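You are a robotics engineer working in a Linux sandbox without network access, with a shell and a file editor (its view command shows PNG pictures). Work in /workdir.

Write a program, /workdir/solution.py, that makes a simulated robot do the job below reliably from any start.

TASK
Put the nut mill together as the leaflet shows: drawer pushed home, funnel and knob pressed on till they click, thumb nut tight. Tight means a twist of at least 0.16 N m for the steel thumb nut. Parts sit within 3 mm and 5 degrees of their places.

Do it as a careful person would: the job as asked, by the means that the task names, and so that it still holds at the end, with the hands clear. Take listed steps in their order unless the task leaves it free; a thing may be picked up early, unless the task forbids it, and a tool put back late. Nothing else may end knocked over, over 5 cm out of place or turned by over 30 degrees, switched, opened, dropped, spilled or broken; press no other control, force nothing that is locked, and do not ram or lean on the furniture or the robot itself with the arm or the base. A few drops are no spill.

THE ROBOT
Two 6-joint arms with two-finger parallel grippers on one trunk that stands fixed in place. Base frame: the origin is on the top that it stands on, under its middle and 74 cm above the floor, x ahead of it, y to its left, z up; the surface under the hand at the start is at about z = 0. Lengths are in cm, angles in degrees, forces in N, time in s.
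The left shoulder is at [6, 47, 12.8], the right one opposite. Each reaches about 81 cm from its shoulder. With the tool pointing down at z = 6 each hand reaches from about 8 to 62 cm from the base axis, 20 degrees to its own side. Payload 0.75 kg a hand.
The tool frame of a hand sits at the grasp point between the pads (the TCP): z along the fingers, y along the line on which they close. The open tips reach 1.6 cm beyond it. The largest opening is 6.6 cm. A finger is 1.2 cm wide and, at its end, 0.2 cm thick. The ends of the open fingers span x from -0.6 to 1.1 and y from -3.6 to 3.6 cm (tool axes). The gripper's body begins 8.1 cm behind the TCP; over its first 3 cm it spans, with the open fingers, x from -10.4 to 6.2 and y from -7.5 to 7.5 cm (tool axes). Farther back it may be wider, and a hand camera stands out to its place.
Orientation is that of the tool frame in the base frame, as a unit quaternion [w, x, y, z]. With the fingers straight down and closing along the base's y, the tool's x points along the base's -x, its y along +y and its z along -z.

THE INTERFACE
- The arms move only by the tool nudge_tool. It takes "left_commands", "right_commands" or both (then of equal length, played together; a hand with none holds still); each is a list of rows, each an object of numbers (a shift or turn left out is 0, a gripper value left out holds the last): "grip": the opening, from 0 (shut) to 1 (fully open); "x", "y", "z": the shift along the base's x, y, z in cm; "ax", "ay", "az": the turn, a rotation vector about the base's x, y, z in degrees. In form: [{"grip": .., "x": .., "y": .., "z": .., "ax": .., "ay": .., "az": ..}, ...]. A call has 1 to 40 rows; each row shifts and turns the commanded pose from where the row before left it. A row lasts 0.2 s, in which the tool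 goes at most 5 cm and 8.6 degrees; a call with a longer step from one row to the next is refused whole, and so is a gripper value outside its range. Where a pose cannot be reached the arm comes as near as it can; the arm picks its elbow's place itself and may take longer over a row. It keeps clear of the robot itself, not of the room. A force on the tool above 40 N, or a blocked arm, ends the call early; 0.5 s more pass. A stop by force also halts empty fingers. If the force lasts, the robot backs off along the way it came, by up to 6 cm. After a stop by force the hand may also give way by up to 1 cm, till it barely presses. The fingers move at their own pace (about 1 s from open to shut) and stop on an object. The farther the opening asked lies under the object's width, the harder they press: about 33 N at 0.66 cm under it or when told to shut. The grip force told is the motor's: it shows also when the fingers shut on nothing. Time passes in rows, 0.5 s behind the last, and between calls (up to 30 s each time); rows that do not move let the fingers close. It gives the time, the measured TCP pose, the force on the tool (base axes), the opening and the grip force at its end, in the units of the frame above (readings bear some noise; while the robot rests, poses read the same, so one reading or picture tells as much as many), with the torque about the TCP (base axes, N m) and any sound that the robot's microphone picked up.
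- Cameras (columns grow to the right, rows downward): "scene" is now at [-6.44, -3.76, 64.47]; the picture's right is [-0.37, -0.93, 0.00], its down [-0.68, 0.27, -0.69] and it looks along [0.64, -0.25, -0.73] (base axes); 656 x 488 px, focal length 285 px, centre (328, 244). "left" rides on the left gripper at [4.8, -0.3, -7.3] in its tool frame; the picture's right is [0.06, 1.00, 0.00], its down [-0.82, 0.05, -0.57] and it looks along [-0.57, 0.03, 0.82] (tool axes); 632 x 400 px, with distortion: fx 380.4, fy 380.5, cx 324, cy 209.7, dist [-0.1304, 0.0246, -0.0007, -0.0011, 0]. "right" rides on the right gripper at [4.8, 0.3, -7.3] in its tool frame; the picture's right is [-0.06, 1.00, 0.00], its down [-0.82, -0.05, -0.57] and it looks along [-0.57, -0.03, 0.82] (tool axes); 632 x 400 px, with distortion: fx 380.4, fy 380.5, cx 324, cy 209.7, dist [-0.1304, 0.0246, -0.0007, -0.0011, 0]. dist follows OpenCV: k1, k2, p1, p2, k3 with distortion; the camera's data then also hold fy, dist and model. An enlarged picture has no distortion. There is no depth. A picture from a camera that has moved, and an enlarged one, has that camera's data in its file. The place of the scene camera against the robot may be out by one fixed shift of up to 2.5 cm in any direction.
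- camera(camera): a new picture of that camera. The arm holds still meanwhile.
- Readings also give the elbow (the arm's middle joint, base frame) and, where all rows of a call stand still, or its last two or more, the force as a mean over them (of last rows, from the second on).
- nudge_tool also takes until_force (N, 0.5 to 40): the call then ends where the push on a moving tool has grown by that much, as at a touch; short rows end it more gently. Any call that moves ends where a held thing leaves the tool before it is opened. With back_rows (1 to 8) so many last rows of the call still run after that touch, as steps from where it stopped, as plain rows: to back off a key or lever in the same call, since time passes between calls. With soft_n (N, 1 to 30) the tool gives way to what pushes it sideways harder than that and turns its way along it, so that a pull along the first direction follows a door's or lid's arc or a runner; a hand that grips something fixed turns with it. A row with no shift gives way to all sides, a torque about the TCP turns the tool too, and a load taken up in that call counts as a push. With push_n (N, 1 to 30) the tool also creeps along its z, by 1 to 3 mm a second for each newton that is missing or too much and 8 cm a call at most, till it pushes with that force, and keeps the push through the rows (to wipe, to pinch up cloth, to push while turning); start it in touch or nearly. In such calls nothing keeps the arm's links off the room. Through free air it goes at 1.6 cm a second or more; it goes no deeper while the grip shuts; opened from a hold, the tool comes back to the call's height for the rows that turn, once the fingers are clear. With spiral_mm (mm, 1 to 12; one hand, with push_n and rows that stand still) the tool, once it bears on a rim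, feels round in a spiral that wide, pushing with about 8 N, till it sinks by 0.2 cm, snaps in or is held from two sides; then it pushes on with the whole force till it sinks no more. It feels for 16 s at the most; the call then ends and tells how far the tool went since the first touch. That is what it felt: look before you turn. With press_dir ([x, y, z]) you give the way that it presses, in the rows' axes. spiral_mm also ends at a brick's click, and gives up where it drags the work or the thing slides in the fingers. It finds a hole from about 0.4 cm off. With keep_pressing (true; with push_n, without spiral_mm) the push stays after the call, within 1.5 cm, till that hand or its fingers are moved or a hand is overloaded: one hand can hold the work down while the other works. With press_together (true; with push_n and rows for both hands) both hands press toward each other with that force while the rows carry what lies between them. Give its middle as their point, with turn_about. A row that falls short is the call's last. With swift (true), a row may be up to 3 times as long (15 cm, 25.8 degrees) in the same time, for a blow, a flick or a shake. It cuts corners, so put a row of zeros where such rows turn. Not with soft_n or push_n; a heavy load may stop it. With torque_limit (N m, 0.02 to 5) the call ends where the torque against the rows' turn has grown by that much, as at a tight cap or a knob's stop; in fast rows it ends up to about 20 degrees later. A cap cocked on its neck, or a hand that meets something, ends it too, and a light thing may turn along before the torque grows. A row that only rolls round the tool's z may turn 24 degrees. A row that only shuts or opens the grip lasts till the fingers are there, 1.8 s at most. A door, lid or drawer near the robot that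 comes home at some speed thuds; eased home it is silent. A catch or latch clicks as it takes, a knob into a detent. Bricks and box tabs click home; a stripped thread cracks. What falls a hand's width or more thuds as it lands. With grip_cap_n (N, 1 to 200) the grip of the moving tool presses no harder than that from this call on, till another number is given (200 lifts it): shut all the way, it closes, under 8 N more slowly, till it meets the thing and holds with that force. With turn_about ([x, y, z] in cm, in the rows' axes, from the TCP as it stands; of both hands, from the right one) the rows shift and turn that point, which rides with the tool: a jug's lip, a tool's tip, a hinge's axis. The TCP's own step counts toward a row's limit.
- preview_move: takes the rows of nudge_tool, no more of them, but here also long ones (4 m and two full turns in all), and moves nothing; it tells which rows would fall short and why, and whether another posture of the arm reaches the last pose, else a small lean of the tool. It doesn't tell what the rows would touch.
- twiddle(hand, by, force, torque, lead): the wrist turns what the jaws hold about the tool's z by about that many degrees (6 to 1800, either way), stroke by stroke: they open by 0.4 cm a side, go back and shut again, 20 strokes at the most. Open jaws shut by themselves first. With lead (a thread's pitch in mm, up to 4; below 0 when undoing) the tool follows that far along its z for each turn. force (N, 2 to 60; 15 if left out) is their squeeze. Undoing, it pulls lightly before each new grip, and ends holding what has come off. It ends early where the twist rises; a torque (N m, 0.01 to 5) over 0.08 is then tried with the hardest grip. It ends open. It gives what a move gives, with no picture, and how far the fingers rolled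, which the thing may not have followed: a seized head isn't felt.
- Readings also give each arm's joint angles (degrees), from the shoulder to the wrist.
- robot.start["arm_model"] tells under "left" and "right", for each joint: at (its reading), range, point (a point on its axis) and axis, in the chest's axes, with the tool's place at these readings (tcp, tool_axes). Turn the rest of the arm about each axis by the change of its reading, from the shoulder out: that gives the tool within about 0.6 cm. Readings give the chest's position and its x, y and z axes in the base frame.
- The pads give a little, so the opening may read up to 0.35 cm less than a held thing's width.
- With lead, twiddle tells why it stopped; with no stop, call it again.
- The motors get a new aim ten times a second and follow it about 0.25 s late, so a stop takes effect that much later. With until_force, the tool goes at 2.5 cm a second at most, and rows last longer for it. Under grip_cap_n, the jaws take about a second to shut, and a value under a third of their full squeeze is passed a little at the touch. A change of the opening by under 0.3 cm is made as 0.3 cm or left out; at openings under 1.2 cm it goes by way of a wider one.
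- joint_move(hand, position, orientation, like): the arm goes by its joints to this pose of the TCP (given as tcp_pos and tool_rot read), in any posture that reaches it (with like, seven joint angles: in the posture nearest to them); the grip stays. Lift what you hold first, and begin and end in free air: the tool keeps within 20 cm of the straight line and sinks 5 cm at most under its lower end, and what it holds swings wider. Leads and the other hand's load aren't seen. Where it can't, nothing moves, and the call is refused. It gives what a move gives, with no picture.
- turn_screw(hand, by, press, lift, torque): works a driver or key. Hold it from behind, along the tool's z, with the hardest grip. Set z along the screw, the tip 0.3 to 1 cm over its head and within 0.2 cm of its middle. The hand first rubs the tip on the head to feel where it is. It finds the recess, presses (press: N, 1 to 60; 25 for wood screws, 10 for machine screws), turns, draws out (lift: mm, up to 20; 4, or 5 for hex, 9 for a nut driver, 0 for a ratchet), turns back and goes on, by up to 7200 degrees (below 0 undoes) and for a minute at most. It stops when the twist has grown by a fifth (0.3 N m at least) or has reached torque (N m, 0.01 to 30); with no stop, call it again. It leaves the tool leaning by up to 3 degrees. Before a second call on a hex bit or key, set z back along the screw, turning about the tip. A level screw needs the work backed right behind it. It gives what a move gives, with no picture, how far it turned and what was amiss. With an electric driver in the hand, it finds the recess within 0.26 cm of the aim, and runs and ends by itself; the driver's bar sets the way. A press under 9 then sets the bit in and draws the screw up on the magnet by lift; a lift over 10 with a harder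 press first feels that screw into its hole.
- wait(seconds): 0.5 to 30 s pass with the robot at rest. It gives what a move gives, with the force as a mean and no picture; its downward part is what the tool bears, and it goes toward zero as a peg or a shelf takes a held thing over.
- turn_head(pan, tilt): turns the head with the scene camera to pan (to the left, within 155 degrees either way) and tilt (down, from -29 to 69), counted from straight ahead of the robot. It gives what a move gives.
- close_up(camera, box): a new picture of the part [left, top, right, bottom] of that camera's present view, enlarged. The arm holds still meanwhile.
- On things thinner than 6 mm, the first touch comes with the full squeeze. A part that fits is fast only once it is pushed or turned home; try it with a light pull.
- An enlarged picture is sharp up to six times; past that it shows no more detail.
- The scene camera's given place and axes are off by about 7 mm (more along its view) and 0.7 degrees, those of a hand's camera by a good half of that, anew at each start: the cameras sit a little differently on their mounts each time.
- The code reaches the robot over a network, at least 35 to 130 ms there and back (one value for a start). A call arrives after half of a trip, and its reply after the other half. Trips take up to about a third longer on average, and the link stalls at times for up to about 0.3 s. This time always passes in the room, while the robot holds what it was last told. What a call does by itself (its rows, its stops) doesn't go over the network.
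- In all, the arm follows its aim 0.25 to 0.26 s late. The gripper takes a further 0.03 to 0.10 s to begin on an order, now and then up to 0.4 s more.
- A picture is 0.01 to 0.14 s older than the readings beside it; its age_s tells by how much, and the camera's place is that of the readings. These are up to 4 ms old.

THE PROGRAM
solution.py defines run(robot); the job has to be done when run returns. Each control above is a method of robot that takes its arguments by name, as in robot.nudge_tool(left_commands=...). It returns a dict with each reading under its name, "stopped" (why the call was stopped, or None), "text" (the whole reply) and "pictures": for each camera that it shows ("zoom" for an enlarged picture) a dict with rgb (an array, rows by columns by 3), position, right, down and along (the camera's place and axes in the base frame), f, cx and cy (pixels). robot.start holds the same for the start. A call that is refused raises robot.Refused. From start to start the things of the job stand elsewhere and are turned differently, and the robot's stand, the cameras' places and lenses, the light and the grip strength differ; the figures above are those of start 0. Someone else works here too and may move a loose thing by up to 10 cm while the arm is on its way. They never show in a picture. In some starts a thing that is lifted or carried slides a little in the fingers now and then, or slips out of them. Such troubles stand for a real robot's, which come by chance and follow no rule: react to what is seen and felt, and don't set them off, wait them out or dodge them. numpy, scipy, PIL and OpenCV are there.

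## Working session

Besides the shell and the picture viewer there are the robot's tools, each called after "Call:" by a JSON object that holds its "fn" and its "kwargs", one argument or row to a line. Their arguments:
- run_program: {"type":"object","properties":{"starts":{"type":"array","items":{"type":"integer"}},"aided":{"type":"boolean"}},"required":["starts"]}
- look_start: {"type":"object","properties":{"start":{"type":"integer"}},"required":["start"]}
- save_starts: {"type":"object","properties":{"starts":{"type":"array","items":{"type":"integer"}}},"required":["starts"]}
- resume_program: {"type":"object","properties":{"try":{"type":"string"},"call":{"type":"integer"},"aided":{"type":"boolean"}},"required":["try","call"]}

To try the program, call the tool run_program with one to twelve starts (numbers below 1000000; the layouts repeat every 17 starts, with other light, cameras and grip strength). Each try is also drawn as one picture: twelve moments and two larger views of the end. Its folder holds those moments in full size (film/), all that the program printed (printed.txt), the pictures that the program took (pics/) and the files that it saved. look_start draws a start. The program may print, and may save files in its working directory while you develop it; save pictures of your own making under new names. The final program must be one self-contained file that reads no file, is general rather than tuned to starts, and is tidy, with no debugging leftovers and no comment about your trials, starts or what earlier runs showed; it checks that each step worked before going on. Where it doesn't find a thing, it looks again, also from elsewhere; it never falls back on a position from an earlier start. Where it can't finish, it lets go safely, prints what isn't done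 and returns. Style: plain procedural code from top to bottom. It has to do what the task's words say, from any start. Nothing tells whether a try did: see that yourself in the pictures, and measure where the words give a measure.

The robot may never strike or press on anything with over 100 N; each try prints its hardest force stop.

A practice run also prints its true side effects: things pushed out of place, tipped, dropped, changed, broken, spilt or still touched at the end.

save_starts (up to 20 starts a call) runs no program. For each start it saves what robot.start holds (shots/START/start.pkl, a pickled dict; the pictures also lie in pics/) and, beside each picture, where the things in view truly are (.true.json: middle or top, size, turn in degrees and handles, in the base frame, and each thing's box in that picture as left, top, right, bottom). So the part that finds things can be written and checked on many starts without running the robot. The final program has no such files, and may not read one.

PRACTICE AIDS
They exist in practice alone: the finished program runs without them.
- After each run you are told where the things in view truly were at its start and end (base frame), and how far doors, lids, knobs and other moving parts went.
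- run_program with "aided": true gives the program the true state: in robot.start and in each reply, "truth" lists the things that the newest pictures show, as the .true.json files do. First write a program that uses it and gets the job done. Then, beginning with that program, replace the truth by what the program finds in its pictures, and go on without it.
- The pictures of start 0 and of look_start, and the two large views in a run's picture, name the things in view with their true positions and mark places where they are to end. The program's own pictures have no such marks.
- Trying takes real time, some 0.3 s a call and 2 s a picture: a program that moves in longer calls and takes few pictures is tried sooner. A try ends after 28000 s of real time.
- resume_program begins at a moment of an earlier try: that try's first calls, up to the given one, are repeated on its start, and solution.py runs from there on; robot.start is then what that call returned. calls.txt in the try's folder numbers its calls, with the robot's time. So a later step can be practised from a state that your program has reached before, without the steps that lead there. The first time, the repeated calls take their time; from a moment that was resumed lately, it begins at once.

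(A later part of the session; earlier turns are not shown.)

```bash
cd /workdir && cat src/i_*.py src/j_*.py
```

```text
# ---------------------------------------------------------------- fitting the parts

NUT_TWIST, NUT_TWIST_LEAST = 0.36, 0.27
THREAD_PITCH = 0.125
PECKS = [[(0, 0, 0), (0, 0, 0)]] + [[(*moved(turn(z=angle), (radius, 0, 0))[:2], yaw)
                                     for angle, yaw in zip(range(first, 360, 90), (twist, -twist) * 2)]
                                    for radius, first, twist in ((0.09, 0, 1.5), (0.16, 45, 3), (0.24, 0, 0))]
SEAT_PLAY = {'drawer': [0.4, 0.15, 0.03, 0, 0, 1], 'ring': [0.08, 0.08, 0.3, 2, 2, 5],
             'cone': [0.05, 0.05, 0.3, 0.5, 0.5, 10], 'crank': [0.08, 0.08, 0.2, 1.5, 1.5, 10],
             'knob': [0.4, 0.4, 0.3, 2, 2, 0]}


def look_at_mill(job, name, least):
    """With the hands out of the way, see how far short of its place a part sits; None if it is not on the mill."""
    stand_back(job.right)
    stand_back(job.left)
    view = mill_view(job)
    if not follow_mill(job, view, 7.0):
        raise Trouble('the mill is not where it was')
    if name == 'knob':
        view.blockers = things_in_sight(job, without='crank')
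        refit_crank(job, view, job.place['crank'], [0.05, 0.05, 0.03, 0.5, 0.7, 10])
    view.blockers = things_in_sight(job, without=name)
    seat = nearest_seat(job, name, job.place.get(name, job.mill))
    if name == 'drawer':
        guesses = [seat @ shift(-out) for out in np.arange(0, 9.5, 0.5)]
    else:
        yaws = {'ring': (0, -30, 30, 60, 90, 120), 'cone': (0, -20, 20, 45), 'crank': (0, -8, 8)}.get(name, (0,))
        guesses = [seat @ shift(z=height) @ turn(z=yaw) @ (DROOP if name == 'crank' else np.eye(4))
                   for height in np.arange(0, ENTRY[name], 0.4) for yaw in yaws]
    play = SEAT_PLAY.get(name, [0.08, 0.08, 0.3, 2, 2, 0])
    fits = []
    for guess in guesses:
        fits.append(fit_shape([view], SHAPES[name], guess, play, (7, 4, 3)))
        if fits[-1].support > 0.85:
            break
    fit = best_fit(fits)
    if fit.support < least:
        return None
    job.place[name] = fit.pose
    return short_of_seat(job, name)


def refit_crank(job, view, about, slack):
    """Measure the crank anew, as it turns freely and hangs a little."""
    crank = job.place['crank']
    fit = best_fit(fit_shape([view], SHAPES['crank'], crank, slack, (12, 8, 5, 3), about, crank @ turn(z=yaw))
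                   for yaw in np.array([0, -0.6, 0.6, -1.2, 1.2]) * slack[5])
    if fit.support > 0.5:
        job.place['crank'] = fit.pose
    return fit


def aim_at_seat(arm):
    """Bring the held part over its way in, look at both it and the mill, and choose the seat."""
    job, name = arm.job, arm.held
    cost, seat = best_seat(arm, name, arm.grip, opening(arm), least=-0.5)
    if np.isinf(cost):
        put_down(arm)
        raise Trouble(f'the {name} cannot be fitted as it sits in the hand')
    travel(arm, carrying(arm, way_in(name, seat)[0]))
    measure_grip(arm)
    view = hand_view(arm)
    view.blockers.append((SHAPES[name], view.tool @ arm.grip))
    if name == 'knob':
        view.blockers += things_in_sight(job, without='crank')
        found = refit_crank(job, view, seat, [0.4, 0.4, 0.06, 0.5, 0.5, 3]).support > 0.5
    elif name == 'drawer':
        mill = job.mill
        found = follow_mill(job, mill_view(job), 3.0)
        move_mill(job, job.mill if pose_gap(mill, job.mill) > 0.15 else mill)
    else:
        found = follow_mill(job, view, seat[2, 3] + GATE[name])
    if not found:
        raise Trouble('the mill is not where it was')
    return nearest_seat(job, name, seat)


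def height_over(arm, seat):
    return (inverse(seat) @ tool(arm) @ arm.grip)[2, 3]


def peck(arm, line):
    """Try to lead the held part into its fit along the axis of this pose."""
    name, way = arm.held, -line[:3, 2]
    gate = GATE[name]
    if not advance(arm, carrying(arm, line @ shift(z=gate + 0.35)), way, 0.25):
        return False
    settle(arm, carrying(arm, line @ shift(z=gate + 0.3)), arm.grip[:3, 3], aside=0.07)
    advance(arm, carrying(arm, line @ shift(z=gate - 0.55)), way, 0.2, loose=0.04)
    if height_over(arm, line) > gate - 0.27:
        return False
    for yaw in (0, 3, -3, 6, -6) if name in ('ring', 'crank') else (0,):
        advance(arm, carrying(arm, way_in(name, line)[-1] @ turn(z=yaw)), way, 0.6 if gate > 1.5 else 0.25, loose=0.12,
                ease=0.0 if name == 'nut' else 0.6)
        if height_over(arm, line) < ENTERED[name]:
            return True
    return False


def lead_on(arm):
    """Lead the held part down over the shaft, collar or pin, feeling about where it meets a rim."""
    name = arm.held
    for pecks in PECKS:
        seat = aim_at_seat(arm)
        glide(arm, carrying(arm, seat @ shift(z=ENTRY[name] + 1.3)))
        advance(arm, carrying(arm, seat @ shift(z=GATE[name] + 1.2)), -seat[:3, 2], 1.0)
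        for x, y, yaw in pecks:
            if peck(arm, seat @ standing(x, y, yaw * bool(PERIOD[name]))):
                return
            glide(arm, shift(z=max(0.8, GATE[name] + 0.8 - height_over(arm, seat))) @ tool(arm), 0.5)
        glide(arm, shift(z=ENTRY[name] + 2 - height_over(arm, seat)) @ tool(arm), 1.0)
    put_down(arm)
    raise Trouble(f'the {name} does not go on')


def lead_drawer_in(arm):
    """Put the drawer's back end into the mill and slide it half way in."""
    for asides in ((0, 0.15, -0.15), (0, 0.3, -0.3)):
        seat = aim_at_seat(arm)
        way, (_, level, inside) = seat[:3, 0], way_in('drawer', seat)
        glide(arm, carrying(arm, level @ shift(-0.6, 0, 0.3)))
        for aside in asides:
            settle(arm, carrying(arm, level @ shift(0.9, aside, 0)), moved(arm.grip, (10, 0, 1)), aside=0.07, height=0.15)
            if advance(arm, carrying(arm, level @ shift(2.6, aside, 0)), way, 0.4):
                advance(arm, carrying(arm, inside), way, 0.6, loose=0.05)
                return
            glide(arm, carrying(arm, level), step=0.4)
        glide(arm, carrying(arm, level @ shift(-1.4, 0, 2)))
    put_down(arm)
    raise Trouble('the drawer does not go into the mill')


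def put_on(arm):
    """Put the held part on the mill and take the hand off it."""
    job, name = arm.job, arm.held
    job.clicks = 0
    if name == 'drawer':
        lead_drawer_in(arm)
        return let_go(arm, 4.5)
    lead_on(arm)
    if name == 'nut':
        roll_wrist(arm, 150, 10, torque_limit=0.15)
    let_go(arm, max(4.0, SHAFT_TOP + 2 - moved(tool(arm), (0, 0, TIP))[2]))


def push_pose(job, point, direction, width, yaws, tilts):
    """The best pose of the right hand that has its fingertips at a point and leans toward a direction."""
    arm, points = job.right, obstacles(job, without='drawer')
    poses = [shift(*point) @ turn(z=direction + yaw) @ turn(y=180 - tilt * np.cos(np.radians(yaw)))
             @ shift(-PAD_MIDDLE, 0, -TIP) for yaw in yaws for tilt in tilts]
    return min(poses, key=lambda pose: strain(arm, [pose @ shift(z=-1), pose @ shift(z=-HOVER)], width, points, -0.3))


def push_drawer(arm, out):
    """Ease the drawer home with the fingertips on either side of its knob."""
    job, seat = arm.job, arm.job.mill @ SEATS['drawer']
    way = seat[:3, 0]
    home = push_pose(job, moved(seat, (-1.3, 0, 2.2)), heading(seat), 4.8, (0, 180), (35,))
    travel(arm, shift(z=4) @ shift(*-(out + 1.5) * way) @ home)
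    set_opening(arm, 4.8)
    glide(arm, shift(*-(out + 1.5) * way) @ home)
    settle(arm, shift(*-(out + 0.8) * way) @ home, aside=0.15)
    advance(arm, shift(*-0.8 * way) @ home, way, 0.6, loose=0.1)
    advance(arm, shift(*0.7 * way) @ home, way, 0.2, loose=0.35)
    job.place['drawer'] = seat
    glide(arm, shift(*-2.5 * way) @ tool(arm))
    back_off(arm, 5)


def press_on(arm, name, stride):
    """Press the funnel by its inner shoulder, or the knob by its top, harder by `stride` till it clicks."""
    job = arm.job
    height, width, above = (3.35, 5.3, 11) if name == 'funnel' else (3.1, 0.6, 4)
    pose = push_pose(job, moved(turned_seats(job, name)[0], (0, 0, height)), 0, width, range(0, 360, 15), (0,))
    travel(arm, shift(z=above) @ pose)
    set_opening(arm, width)
    glide(arm, shift(z=2) @ pose)
    settle(arm, shift(z=1.4) @ pose, aside=0.1, height=0.2, tries=5)
    advance(arm, shift(z=-1) @ pose, DOWN, 0.3, loose=0.1, ease=0.0)
    for _ in range(int(4 / stride)):
        deeper = shift(z=tool(arm)[2, 3] - pose[2, 3] - stride) @ pose
        if job.clicks or not glide(arm, deeper, may_stop=True):
            break
    glide(arm, shift(z=above + 2) @ pose)


def roll_wrist(arm, angle, step, **options):
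    """Turn only the last joint, to this angle; False if the twist rose on the way."""
    start = angles_now(arm)
    rolls = np.linspace(start[5], angle, 2 + int(abs(angle - start[5]) / step))[1:]
    return play_rows(arm, [np.r_[start[:5], roll] for roll in rolls], may_stop=True, **options)


def over_nut(arm, yaw, height):
    return standing(*arm.job.mill[:2, 3], yaw, height + 0.3 + TIP) @ turn(x=180)


def regrip_nut(arm, height, roll, squeeze):
    """Open, wind the wrist back and take the nut anew, with the tool's axis on the shaft."""
    set_opening(arm, 4.0)
    roll_wrist(arm, roll, 22)
    settle(arm, over_nut(arm, heading(tool(arm)), height), aside=0.09, tries=6)
    set_opening(arm, 0.0, grip_cap_n=squeeze)
    if not 2.5 < opening(arm) < 3.3:
        raise Trouble('the nut is not between the fingers')


def twist_till_tight(arm):
    """Turn on in small steps; True once the twist has reached its mark, False if the nut just runs."""
    twist = most = 0.0
    for _ in range(20):
        roll_wrist(arm, angles_now(arm)[5] + 1.5, 2)
        last, twist = twist, arm.job.reply[arm.hand + '_moment'][2]
        most = max(most, min(last, twist))
        if most >= NUT_TWIST:
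            break
    return most >= NUT_TWIST_LEAST


def tighten_nut(arm):
    """Run the nut down in long light strokes, then tighten it with the full grip."""
    job, lowest = arm.job, SEATS['nut'][2, 3]
    height = max(lowest, job.place['nut'][2, 3])
    yaw = min(range(0, 360, 20), key=lambda each: abs(angles_for(arm, over_nut(arm, each, height))[5] + 120))
    travel(arm, over_nut(arm, yaw, height + 4))
    set_opening(arm, FULL_OPENING)
    if not follow_mill(job, hand_view(arm), height):
        raise Trouble('the mill is not where it was')
    advance(arm, over_nut(arm, yaw, height + 0.2), DOWN, 1.0)
    for _ in range(12):
        regrip_nut(arm, height, -150, 15)
        if height > lowest + 0.6:
            glide(arm, shift(z=-0.4) @ tool(arm))
        running = roll_wrist(arm, 150, 10, torque_limit=0.1)
        height = max(lowest, height - THREAD_PITCH * (angles_now(arm)[5] + 150) / 360)
        if not running:
            regrip_nut(arm, height, -30, 200)
            if twist_till_tight(arm):
                set_opening(arm, 4.2)
                return back_off(arm, 4)
    raise Trouble('the nut does not come tight')


def point_crank(job):
    """Turn the crank by its knob to point as the leaflet shows."""
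    arm, knob = job.right, job.place['knob']
    miss = wrap(heading(job.mill @ SEATS['crank']) - heading(job.place['crank']))
    if abs(miss) > 1.3:
        points = obstacles(job)
        close_on(arm, 'knob', min(grasps('knob', True), key=lambda grasp: pick_strain(arm, knob, grasp, points)))
        start = tool(arm)
        for yaw in np.linspace(0, miss, 2 + int(abs(miss) / 6))[1:]:
            swing = job.mill @ turn(z=yaw) @ inverse(job.mill)
            glide(arm, swing @ start, step=0.4)
        settle(arm, swing @ start, aside=0.1, tries=5)
        job.place['crank'] = swing @ job.place['crank']
        let_go(arm, 4.0)


# ---------------------------------------------------------------- the job

NEARLY_HOME = {'drawer': 9.5, 'funnel': 0.9, 'nut': 1.1, 'knob': 0.8}


def rise(arm):
    """Get a hand out of whatever it was doing, and back to its side."""
    job = arm.job
    if arm.held is not None and short_of_seat(job, arm.held, tool(arm) @ arm.grip) is not None:
        let_go(arm, 4.0)
    elif arm.held is None and pose_gap(tool(arm), pose_at(arm, REST)) > 2:
        if job.reply[arm.hand + '_grip_force'] > 2:
            set_opening(arm, opening(arm) + 1.2)
        back_off(arm, np.clip(24 - tool(arm)[2, 3], 0, 5))
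    path, low = [angles_now(arm)], tool(arm)[2, 3]
    for height in (min(low + 4, 29), min(low + 8, 29), 29):
        path += joint_line(arm, path[-1], raised(arm, path[-1], height), 1.5)
    play_rows(arm, path)
    stand_back(arm)


def get_ready(job):
    """Find the mill and the things around it, and calibrate both arms and the scene camera on the mill."""
    for arm in (job.left, job.right):
        rise(arm)
    job.place = {}
    find_mill(job)
    survey(job, parts=False)
    calibrate_arm(job.right, 9)
    stand_back(job.right)
    align_scene_camera(job)
    survey(job)
    try:
        calibrate_arm(job.left, 6)
    except Trouble as trouble:
        print(f'Going on with one hand: {trouble}.')
        job.left.sightings = []
    search(job, list(SEATS))


def in_drawers_way(job, name):
    x, y, z = moved(inverse(job.mill) @ job.place[name], POINTS[name]).T
    return np.any((z > 1.1) & (-23 - z / 2 < x) & (x < -5) & (np.abs(y) < 6.5 + z / 4))


def shut_in_later(job, name):
    """Whether a part lies near the mill, where those that go on before it will keep the right hand from it."""
    now, order = job.place, list(SEATS)
    if np.linalg.norm((now[name] - job.mill)[:2, 3]) > 20:
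        return False
    job.place = now | {other: job.mill @ SEATS[other] for other in order[:order.index(name)]}
    barred = fitting_grasp(job, name, now[name]) is None
    job.place = now
    return barred


def clear_the_way(job, name):
    """Move the loose parts that this one would run into, and those that the growing mill would shut in."""
    for other in SEATS:
        if other != name and other not in job.fitted:
            if name == 'funnel' and other not in job.place:
                search(job, [other])
            if other in job.place and name == 'drawer' and in_drawers_way(job, other):
                if not relay(job, other):
                    raise Trouble(f'the {other} lies in the way of the drawer')
            elif other in job.place and shut_in_later(job, other):
                relay(job, other)


def fetch(job, name):
    """Get a part into the right hand, in a hold in which it can be fitted."""
    if name not in job.place:
        search(job, [name])
    clear_the_way(job, name)
    grasp = fitting_grasp(job, name, job.place[name])
    if grasp is None and relay(job, name):
        grasp = fitting_grasp(job, name, job.place[name])
    if grasp is None:
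        raise Trouble(f'the {name} is out of reach')
    take(job.right, name, grasp)
    job.right.fitting = True


def finish(job, name, short):
    """Push, press or screw home a part that is on the mill; how far short of its place it then is."""
    arm = job.right
    if name == 'drawer':
        push_drawer(arm, short)
    elif name == 'nut':
        tighten_nut(arm)
    elif name in ('funnel', 'knob') and not job.clicks:
        for stride in (0.3, 0.8, 1.3):
            press_on(arm, name, stride)
            if job.clicks:
                break
        else:
            job.doubts.append(f'the {name} was not heard to click')
    elif name != 'knob':
        return short
    if name == 'knob':
        look_at_mill(job, name, 0.4)
        point_crank(job)
    return look_at_mill(job, name, 0.4)


def mount(job, name):
    """Bring a part to its place from wherever it is."""
    arm = job.right
    for hand in (job.left, arm):
        if hand.held is not None and not hand.fitting:
            put_down(hand)
    short = short_of_seat(job, name) if name in job.place else None
    if short is None or short > NEARLY_HOME.get(name, 0.3):
        if arm.held is None:
            fetch(job, name)
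        put_on(arm)
        short = look_at_mill(job, name, 0.4)
    if short is not None and short <= NEARLY_HOME.get(name, 0.3):
        short = finish(job, name, short)
    if short is None or abs(short) > 0.3:
        raise Trouble(f'the {name} is not in its place')
    job.fitted.append(name)


def take_stock(job, name):
    """After a mishap, get the hands clear and see where everything is."""
    for arm in (job.right, job.left):
        rise(arm)
        if arm.held is not None:
            measure_grip(arm)
    refind_mill(job)
    if job.right.held != name and look_at_mill(job, name, 0.65) is None:
        if name in job.place and short_of_seat(job, name) is not None:
            del job.place[name]
    survey(job)


def assemble(job):
    for _ in range(3):
        try:
            get_ready(job)
            break
        except Trouble as trouble:
            print(f'Looking again: {trouble}.')
    else:
        raise Trouble('the robot could not get its bearings')
    for name in SEATS:
        upset = False
        for _ in range(10):
            try:
                if upset:
                    take_stock(job, name)
                mount(job, name)
                break
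            except Trouble as trouble:
                print(f'Trying again: {trouble}.')
                upset = not isinstance(trouble, Surprise)
        else:
            raise Trouble(f'the {name} could not be put in its place')


def leave_off(job):
    """Put down whatever is still held and take both hands away."""
    for arm in (job.right, job.left):
        try:
            rise(arm)
            if arm.held is not None:
                put_down(arm)
                stand_back(arm)
        except Trouble as trouble:
            print(f'The {arm.hand} hand is not clear: {trouble}.')


def run(robot):
    job = SimpleNamespace(robot=robot, reply=robot.start, mill=shift(200), scene_fix=np.eye(4), overview=None,
                          place={}, fitted=[], clutter=ROBOT_POINTS, margin=MARGINS[0], clicks=0, doubts=[])
    job.left, job.right = make_arm(job, 'left'), make_arm(job, 'right')
    try:
        assemble(job)
    except Trouble as trouble:
        job.doubts.append(f'{trouble}; not fitted: ' + ', '.join(name for name in SEATS if name not in job.fitted))
        leave_off(job)
    print('Not done: ' + '; '.join(job.doubts) + '.' if job.doubts else 'The nut mill is assembled.')
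```

```bash
cd /workdir && cat dev/hooks.py dev/debug.py dev/sub.py dev/sm.sh dev/views.py dev/jobs.py dev/t11.py dev/slips.py dev/res.sh dev/lg.sh dev/ov.py dev/plan2.py; ls runs | tail -30
```

```text
def wrap_fn(name,after=None,before=None):
    f=globals()[name]
    def g(*a,**k):
        if before: before(*a,**k)
        r=f(*a,**k)
        if after: after(r,*a,**k)
        return r
    globals()[name]=g
def f2(v): return ' '.join('%.2f'%x for x in np.ravel(v))
def rel(name):
    t=DBG.truth.get(name)
    if t is None: return None
    m=truth_pose(DBG.truth['mill']); return f2(numbers(inverse(upright(SEATS[name],SEATS[name][2,3]))@inverse(m)@truth_pose(t))[[0,1,2,5]]),t['tilt']
def _near(f,view,name,pose,radius,yaws=None,sink=0):
    if radius!=1.5: return
    if f.pose is None: return log('fit_near',name,'none')
    log('fit_near',name,round(f.support,2),f.count,f2(numbers(inverse(pose)@f.pose)[[0,1,2,5]]),'o',overlay(view,[(SHAPES[name],f.pose)],name)); save_view(view,name=name,pose=pose,kind='near')
wrap_fn('fit_near',_near)
def _grip0(arm): DBG.grip=arm.grip
def _grip(f,arm):
    v=DBG.views[-1]; P=PADS
    log('grip',arm.held,'w',opening(arm),round(f.support,2),f.count,f2(numbers(inverse(P)@inverse(v.tool)@f.pose@inverse(DBG.grip)@P)),'o',overlay(v,[(SHAPES[arm.held],f.pose)],'grip '+arm.held)); save_view(v,name=arm.held,grip=DBG.grip,kind='grip',w=opening(arm))
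wrap_fn('measure_grip',_grip,_grip0)
def _glide(r,arm,goal,*a,**k):
    if DBG.verbose: log('  g',f2(moved(tool(arm),(0,0,TIP))-moved(goal,(0,0,TIP))),'z %.2f'%moved(tool(arm),(0,0,TIP))[2],'F',' '.join('%.0f'%x for x in force(arm)),'w',opening(arm))
def _adv(r,arm,goal,way,step,**k): log(' advance',r,DBG.calls-DBG.a0,f2((tool(arm)-goal)[:3,3]),'F',f2(force(arm)),'part z %.2f'%(tool(arm)@arm.grip)[2,3] if arm.held else '')
def _adv0(*a,**k): DBG.a0=DBG.calls
wrap_fn('advance',_adv,_adv0)
def _fm0(job,view,h): DBG.m0=job.mill
def _fm(ok,job,view,h):
    b=view.blockers; view.blockers=b+things_in_sight(job)[1:]; f=fit_shape([view],mill_shape(job),job.mill,[.01,.01,.01,0,0,.01],(3,))
    log('mill',view.camera,ok,round(f.support,2),f.count,f2(numbers(inverse(DBG.m0)@job.mill)[[0,1,5]]),'o',overlay(view,[(mill_shape(job),job.mill)],'mill')); view.blockers=b
    if not ok: save_view(view,name='mill',pose=job.mill,kind='mill',place=dict(job.place),fitted=list(job.fitted))
wrap_fn('follow_mill',_fm,_fm0)
DBG.verbose=False
wrap_fn('glide',_glide)
def _s0(*a,**k): DBG.s0=DBG.calls
def _settle(r,arm,goal,point=(0,0,TIP),**k): log(' settle',r,DBG.calls-DBG.s0,f2(moved(tool(arm),point)-moved(goal,point)))
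wrap_fn('settle',_settle,_s0)
def _v(x):
    def f(*a,**k): DBG.verbose=x
    return f
for n in ('lead_on','press_on','lead_drawer_in'): wrap_fn(n,_v(False),_v(True))
wrap_fn('take',None,lambda arm,name,g:log('take',arm.hand,name,'cost',g.cost,np.round(angles_for(arm,arm.job.place[name]@g.pose))))
wrap_fn('plan_relay',lambda r,job,name:log('relay',name,r[0].hand,f2(r[2][:2,3]),round(heading(r[2])),'margin',job.margin) if r else log('NOWAY relay',name,job.margin))
def _rw(r,arm,angle,step,**k):
    if step!=22: log(' roll',r,round(angles_now(arm)[5]),arm.job.reply['right_moment'][2],f2(moved(inverse(arm.job.mill),tool(arm)[:3,3])),'F',f2(force(arm)),opening(arm))
wrap_fn('roll_wrist',_rw)
wrap_fn('peck',lambda r,arm,line:log('peck',arm.held,r,'%.2f'%height_over(arm,line)))
def _rc(f,job,view,about,slack):
    log('crank',view.camera,round(f.support,2),f.count,f2(numbers(inverse(job.mill@SEATS['crank'])@f.pose)),'o',overlay(view,[(SHAPES['crank'],f.pose)],'crank'))
wrap_fn('refit_crank',_rc)
def _lm(r,job,name,least):
    v=DBG.views[-1]; p=job.place.get(name,job.mill@SEATS[name]); f=fit_shape([v],SHAPES[name],p,[.01,.01,.01,0,0,.01],(3,)); save_view(v,name=name,pose=p,kind='seat',mill=job.mill,place=dict(job.place))
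    log('SEAT',name,r if r is None else round(r,2),'sup',round(f.support,2),f2(numbers(inverse(job.mill@SEATS[name])@p)),'true',rel(name),'o',overlay(v,[(SHAPES[name],p)],name))
wrap_fn('look_at_mill',_lm)
DBG.t0=_time.time()
def _m0(job,name): dump_job(job,name); log('=====',name,'t',job.reply['time'],round(_time.time()-DBG.t0))
wrap_fn('mount',None,_m0)
wrap_fn('calibrate_arm',lambda r,arm,count:log('cal',arm.hand,len(arm.sightings),f2(arm.unknowns)))
_assemble=assemble
def assemble(job):
    if not RESUME: return _assemble(job)
    global get_ready,mount
    old=load_job(job.robot); vars(job).update(vars(old)); job.left.job=job.right.job=job; job.reply={**job.reply,**job.robot.start}
    get_ready=lambda job:None; m=mount
    mount=lambda job,name: None if name in job.fitted else m(job,name)
    _assemble(job)
_make_arm=make_arm
def make_arm(job,hand): return None if RESUME else _make_arm(job,hand)

def _sp(f,job,view,name,patch):
    DBG.sp.append('%s %.2f'%(name,f.support)); 
    if view.id not in DBG.saved: DBG.saved.add(view.id); save_view(view,name='',kind='spot',patch=patch,place=dict(job.place),mill=job.mill)
    if f.support>.5: DBG.sp[-1]+='@%d(%.0f,%.0f)'%(view.id,*f.pose[:2,3])
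DBG.sp=[]; DBG.saved=set()
wrap_fn('spot_part',_sp)
def _sps0(job,view,look): DBG.sp=[]; DBG.before=set(job.place); DBG.c0=_time.process_time(); save_view(view,name='',kind='wide',place=dict(job.place),mill=job.mill)
def _sps(r,job,view,look):
    log('spot',view.camera,view.id,'cpu %.0f'%(_time.process_time()-DBG.c0),[s for s in DBG.sp if '@' in s],'missing',missing_parts(job),'o',overlay(view,[(SHAPES[n],p) for n,p in job.place.items()],'spot'))
    if 'mill' in DBG.truth:
        fix=job.mill@inverse(truth_pose(DBG.truth['mill']))
        for n in set(job.place)-DBG.before:
            if n in DBG.truth:
                e=numbers(inverse(fix@truth_pose(DBG.truth[n]))@job.place[n]); e[5]=wrap(e[5],PERIOD[n] or 1e-3)
                if np.hypot(*e[:2])>.6 or abs(e[5])>4: log('OFF',n,f2(e))
wrap_fn('spot_parts',_sps,_sps0)
def _mc(r,job):
    v=job.overview; im=v.rgb[...,::-1].astype(np.uint8).copy()
    for p,u in zip(job.clutter,pixels(v,job.clutter)): cv2.circle(im,tuple(np.round(u).astype(int).tolist()),1,(0,int(max(0,255-p[2]*12)),255),-1)
    DBG.n+=1; cv2.imwrite('o%03d.jpg'%DBG.n,im); log('clutter',len(job.clutter),'o',DBG.n); save_view(v,name='',kind='over',place=dict(job.place),mill=job.mill)
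wrap_fn('map_clutter',_mc)
def _cp(r,arm,goal):
    if r is None: log('NOWAY',arm.hand,f2(angles_now(arm)),'->',f2(goal)); dump_job(arm.job,'noway')
wrap_fn('clear_path',_cp)


# ======== development hooks (not part of the final program)
import pickle, time as _time
np.set_printoptions(precision=3, suppress=True, linewidth=220)
NAMES={'red mill body':'mill','wooden mill drawer':'drawer','toothed ring':'ring','brass bush':'bush','grinding cone':'cone','iron crank':'crank','black washer':'washer','cream feed funnel':'funnel','wooden crank knob':'knob','steel thumb nut':'nut'}
DBG=SimpleNamespace(n=0,calls=0,truth={},job=None,views=[])
def truth_pose(t):
    n=NAMES[t['name']]; z=t['foot_top_z'][0]
    if n=='mill': return standing(*t['centre'][:2],t['yaw']+90,z)@shift(3.9)
    if n=='drawer': return standing(*t['centre'][:2],t['yaw']+90,z)@shift(-3.6)
    return standing(*t['centre'][:2],t['yaw'],z)@shift(-4.05*(n=='crank'))
def note_truth(reply):
    for t in reply.get('truth') or []:
        if t['name'] in NAMES:
            n=NAMES[t['name']]; o=DBG.truth.get(n); j=DBG.job
            if o and j and np.linalg.norm(np.subtract(o['centre'],t['centre']))>.45 and n not in (j.left.held,j.right.held) and not (n in j.place and np.linalg.norm(j.place[n][:3,3]-truth_pose(t)[:3,3])<1.5):
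                log('MOVED',n,o['centre'],t['centre'],'tilt',t['tilt'])
            DBG.truth[n]=t
def log(*a):
    with open('log.txt','a') as f: print('[%d]'%DBG.calls,*a,file=f)
_call=call
def call(job,control,**k):
    DBG.job=job; r=_call(job,control,**k); DBG.calls+=1; note_truth(r)
    with open('calls.pkl','ab') as f: pickle.dump((control,k,{a:b for a,b in r.items() if a not in ('pictures','truth')}),f)
    extra=[l for l in r['text'].split('\n') if l and not l.startswith(('time:','left_','right_','chest','head pan','right joints','left joints','stops so far'))]
    if (extra and control not in ('camera','close_up')) or r['stopped']: log(control,'TEXT',r['stopped'],extra)
    return r
_photograph=photograph
def photograph(job,camera,box=None):
    v=_photograph(job,camera,box); v.id=DBG.calls; v.camera=camera; v.given=v.pose.copy(); DBG.views.append(v); DBG.views[:]=DBG.views[-3:]
    return v
def overlay(view,items,tag):
    im=np.clip(255*(view.rgb/255)**.75,0,255).astype(np.uint8)
    for shape,pose in items:
        e=visible_edges(view,shape,pose,gap=4)
        if len(e.point)<1: continue
        find_edges(e,3); m,t=misfit(e,e.spots,1.0)
        for u,mm,tt in zip(e.spots,m,t):
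            x,y=np.round(u).astype(int); im[y:y+2,x:x+2]=(0,255,0) if abs(mm)<1.5 and tt>.02 else (255,0,255)
    DBG.n+=1; cv2.putText(im,'%d [%d] %s'%(DBG.n,view.id,tag),(3,16),0,.55,(255,255,0),1)
    cv2.imwrite('o%03d.jpg'%DBG.n,im[...,::-1]); return DBG.n
def save_view(view,**k):
    d={a:b for a,b in vars(view).items() if a not in ('soft','rgb','free')}; d['rgb']=view.rgb.astype(np.uint8); d['free']=view.free.astype(np.uint8)
    import zlib; open('v%04d.pkz'%view.id,'wb').write(zlib.compress(pickle.dumps({**k,'view':d}),1))
run2=run
def print(*a,file=None):
    import builtins
    if file is None: log('PRINT',*a)
    else: builtins.print(*a,file=file)
def run(robot):
    try: note_truth(robot.start); run2(robot)
    except BaseException:
        import traceback; t=traceback.format_exc(); log(t[-700:]); import builtins; builtins.print(t[-100:])

def dump_job(job,tag):
    import copy,zlib,base64
    j=copy.copy(job); j.robot=None; j.reply={k:v for k,v in job.reply.items() if k not in ('pictures','truth')}
    strip=lambda v:SimpleNamespace(**{k:x for k,x in vars(v).items() if k not in ('rgb','soft','free')})
    j.overview=strip(job.overview)
    for h in ('left','right'):
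        a=copy.copy(getattr(job,h)); a.job=j; a.lens=strip(a.lens); setattr(j,h,a)
    open('job_%s_%d.txt'%(tag,DBG.calls),'w').write(base64.b64encode(zlib.compress(pickle.dumps((j,DBG.truth,DBG.calls)))).decode())
def load_job(robot):
    import zlib,base64
    job,DBG.truth,DBG.calls=pickle.loads(zlib.decompress(base64.b64decode(RESUME))); job.robot=robot; return job
RESUME=None
def sub(f,a,b):
    f='/workdir/'+f; s=open(f).read(); assert s.count(a)==1,(f,a,s.count(a)); open(f,'w').write(s.replace(a,b))
def span(f,a,b,new):
    f='/workdir/'+f; s=open(f).read(); i=s.index(a); j=s.index(b,i) if b else len(s); open(f,'w').write(s[:i]+new+s[j:])
#!/bin/bash
# short summary of runs: sm.sh RUN
for d in /workdir/runs/$1*; do echo "--- $(basename $d)"; grep -E "PRINT|OFF|MOVED|NOWAY|TEXT|Error|peck.*False" $d/log.txt | grep -vE "heard: snap'\]|torque grew|MOVED drawer.*3.7\].*3.7\]|MOVED bush.*7.2\]|TEXT stopped.*left the tool|TEXT None.*out of reach" | sed 's/  */ /g; s/the \(right\|left\) arm was stopped: stopped//; s/; the commanded pose is now the measured one//' | cut -c1-150 | uniq -f1 -c | sed 's/^ *1 //'; grep "SEAT knob" $d/log.txt | tail -1 | cut -c1-120; done
exec(open('/workdir/dev/load.py').read())
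import zlib
np.set_printoptions(precision=2, suppress=True, linewidth=220)
def load_view(f):
    d=pickle.loads(zlib.decompress(open(f,'rb').read())); v=SimpleNamespace(**d.pop('view'))
    v.rgb=v.rgb.astype(np.float32); v.free=v.free.astype(np.float32); v.soft=cv2.GaussianBlur(v.rgb,(0,0),1.0); return v,SimpleNamespace(**d)
def over(view,items,tag=''):
    im=np.clip(255*(view.rgb/255)**.75,0,255).astype(np.uint8)
    for shape,pose in items:
        e=visible_edges(view,shape,pose,gap=4)
        if len(e.point)<1: continue
        find_edges(e,3); m,t=misfit(e,e.spots,1.0)
        for u,mm,tt in zip(e.spots,m,t):
            x,y=np.round(u).astype(int); im[y:y+2,x:x+2]=(0,255,0) if abs(mm)<1.5 and tt>.02 else (255,0,255)
    cv2.putText(im,tag,(3,16),0,.55,(255,255,0),1); return im[...,::-1].copy()
def montage(ims,cols,sc,out='/workdir/pics/a.png'):
    ims=[cv2.resize(i,None,fx=sc,fy=sc,interpolation=cv2.INTER_AREA) for i in ims]
    w=max(i.shape[1] for i in ims); h=max(i.shape[0] for i in ims)
    W=np.zeros((h*((len(ims)+cols-1)//cols),w*cols,3),np.uint8)
    for k,i in enumerate(ims): W[k//cols*h:k//cols*h+i.shape[0],k%cols*w:k%cols*w+i.shape[1]]=i
    cv2.imwrite(out,W)
exec(open('/workdir/dev/views.py').read())
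import base64
def get_job(run,tag,k=0):
    f=sorted(glob.glob('/workdir/runs/%s/job_%s_*.txt'%(run,tag)),key=lambda s:int(s.split('_')[-1][:-4]))[k]
    job,truth,calls=pickle.loads(zlib.decompress(base64.b64decode(open(f).read()))); job.margin=.6; return job
def why(arm,pose,width,job):
    a=angles_for(arm,pose); h=hand_hulls(width,job.margin)
    if overreach(arm,a): return 'range %s el %.0f'%(np.round(a),links(arm,a)[0][1,3])
    out={}
    for n,p in [('mill',moved(job.mill,MILL_POINTS)),('clutter',job.clutter)]+[(n,moved(p,POINTS[n])) for n,p in job.place.items()]:
        c=clearance(arm,a,h,p,low=True)
        if c<1: out[n]=round(float(c),2)
    return out if len(out)<9 else 'wall/table'
def get_calls(run):
    f=open('/workdir/runs/%s/calls.pkl'%run,'rb'); C=[None]
    while 1:
        try: C.append(pickle.load(f))
        except EOFError: return C
def trace(job,run,a,b,hand='right'):
    arm=getattr(job,hand)
    for i,(c,k,r) in list(enumerate(get_calls(run)[1:],1))[a-1:b]:
        if c=='nudge_tool' and hand+'_commands' in k:
            job.reply=r; rows=k[hand+'_commands']; d=np.array([sum(x.get(n,0) for x in rows) for n in 'xyz'])
            print(i,len(rows),d,moved(tool(arm),(0,0,TIP)),np.array(r[hand+'_wrist_force']).round(),opening(arm),why(arm,tool(arm),opening(arm),job))
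exec(open('/workdir/dev/views.py').read())
run=sys.argv[1]
V=[load_view(f) for f in sorted(glob.glob('/workdir/runs/%s/v*.pkz'%run))]
ims=[]
_s=spot_part
def spot_part(job,view,name,patch):
    f=_s(job,view,name,patch); print('%s %.2f@%d(%.0f,%.0f)'%(name,f.support,view.id,*patch.mean(0)[:2]),end=', '); return f
for k,(v,d) in enumerate(V):
    if d.kind!='wide' or (len(sys.argv)>2 and str(v.id) not in sys.argv[2:]): continue
    tiles=[v]
    for w,dd in V[k+1:]:
        if dd.kind!='spot': break
        w.blockers=v.blockers; w.free=np.ones_like(w.free) if w.camera=='scene' else w.free; tiles.append(w)
    job=SimpleNamespace(mill=d.mill,place=dict(d.place),fitted=[],left=SimpleNamespace(held=None),right=SimpleNamespace(held=None))
    def look(p): return max([w for w in tiles if in_picture(w,pixels(w,p)).mean()>.9] or [v],key=lambda w:w.focal[0])
    t=time.time(); tone=tones(v, silhouette(v, v.blockers + things_in_sight(job), 0.35) | (v.free < 1)); spot_parts(job,v,look); print('\n',v.id,'missing',missing_parts(job),'%.0f s'%(time.time()-t))
    im=over(v,[(SHAPES[n],p) for n,p in job.place.items()],str(v.id)); ims+=[im,np.array([(90,90,90),(0,128,255),(0,0,0),(255,255,255)],np.uint8)[tone]]
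montage(ims,4,.5)
import glob,pickle,sys
for d in sorted(sum((glob.glob('/workdir/runs/%s*'%a) for a in sys.argv[1:]),[])):
    f=open(d+'/calls.pkl','rb'); C=[]
    while 1:
        try: C.append(pickle.load(f))
        except EOFError: break
    for i,(c,k,r) in enumerate(C):
        if r.get('stopped') and 'left the tool' in r['stopped']:
            h='left' if 'left_commands' in k else 'right'
            p=[x[2] for x in C[:i] if h+'_tcp_pos' in x[2]][-1]
            print(d[-11:],i+1,h,len(k[h+'_commands']),r['stopped'][:17],p[h+'_tcp_pos'],r[h+'_tcp_pos'],p[h+'_gripper_width'],r[h+'_gripper_width'],[l for l in r['text'].split('\n') if l.startswith('heard')])
#!/bin/bash
# usage: res.sh RUN tag  -> appends the saved job to solution.py and prints the call number
f=$(ls /workdir/runs/$1*/job_$2_*.txt | head -1); echo "RESUME='$(cat $f)'" >> /workdir/solution.py; echo $f
#!/bin/bash
cat /workdir/runs/$1*/log.txt | cut -c1-220 | sed 's/  */ /g' | grep -v "\] g "
import sys,cv2,numpy as np,glob
# usage: ov.py rundir cols scale ids...   (o-number overlays, or pNNN for pics/NNN_*.png, fN for film)
d,cols,sc=glob.glob('/workdir/runs/'+sys.argv[1]+'*')[0],int(sys.argv[2]),float(sys.argv[3]); ims=[]
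for a in sys.argv[4:]:
    if '-' in a: ids=range(int(a.split('-')[0]),int(a.split('-')[1])+1)
    else: ids=[a]
    for i in ids:
        f=d+'/o%03d.jpg'%int(i) if str(i)[0].isdigit() else glob.glob(d+'/pics/%03d_*.png'%int(i[1:]))[0] if i[0]=='p' else sorted(glob.glob(d+'/film/*'))[int(i[1:])]
        im=cv2.imread(f)
        if im is not None: ims.append(cv2.resize(im,None,fx=sc,fy=sc,interpolation=cv2.INTER_AREA if sc<1 else cv2.INTER_CUBIC))
w=max(i.shape[1] for i in ims); h=max(i.shape[0] for i in ims)
W=np.zeros((h*((len(ims)+cols-1)//cols),w*cols,3),np.uint8)
for k,i in enumerate(ims): W[k//cols*h:k//cols*h+i.shape[0],k%cols*w:k%cols*w+i.shape[1]]=i
cv2.imwrite('/workdir/pics/a.png',W)
exec(open('/workdir/dev/jobs.py').read())
exec(open('/workdir/dev/debug.py').read().split('def note_truth')[0])
BUSH={5:(46,0)}
def layout(s):
    job=get_job('028_start9','drawer'); T={}
    for c in ('scene','left','right'):
        for t in json.load(open('/workdir/shots/%d/pics/000_%s.true.json'%(s,c)))['things']: T[t['name']]=t
    job.place={NAMES[n]:truth_pose(t) for n,t in T.items() if n in NAMES}; job.mill=job.place.pop('mill')
    if BUSH.get(s): job.place['bush']=standing(*BUSH[s])
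    foot=46.9 if s in (6,8) else 51.9; y0=-5*(s==9)
    job.clutter=np.vstack([[(foot-.7+z*.63,y,z) for z in np.arange(0,22,1.5) for y in np.arange(-42,6,1.5)+y0],[(29.5+r*np.cos(a),23+y0+r*np.sin(a),4-r/2+r*np.cos(a)/2) for r in (2,4.7) for a in np.arange(0,6.28,.3)],
       [(44.5+r*np.cos(a),33+y0+r*np.sin(a),z) for r,z in ((3,1),(5.5,8)) for a in np.arange(0,6.28,.3)],ROBOT_POINTS])
    return job
_pr=plan_relay
def plan_relay(job,name):
    t=time.time(); r=_pr(job,name)
    if r: job.place[name]=r[2]; print('[%s %s c%.1f m%.1f %.0fs]'%(name,r[0].hand[0],r[1].cost,job.margin,time.time()-t),end=' ')
    else: print('[%s none %.0fs]'%(name,time.time()-t),end=' ')
    return r
def put_down(arm,spot): pass
def search(job,names): pass
def take(arm,name,g): print(name[:2],end=' ')
if __name__=='__main__':
  for s in map(int,sys.argv[1:]):
    job=layout(s); print(s,end=': ')
    for name in SEATS:
        if name in job.place:
            try: fetch(job,name)
            except Trouble as e: print('!!',e,end=' ')
        job.place[name]=job.mill@SEATS[name]; job.fitted.append(name)
    print(flush=True)
028_start5
028_start9
029_start1
029_start12
029_start2
029_start3
029_start4
029_start5
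029_start6
029_start8
030_start0
030_start10
030_start11
030_start13
030_start14
030_start15
030_start16
030_start7
031_start17
031_start18
031_start19
031_start20
031_start21
031_start22
031_start23
031_start25
031_start26
031_start29
031_start30
031_start31
```

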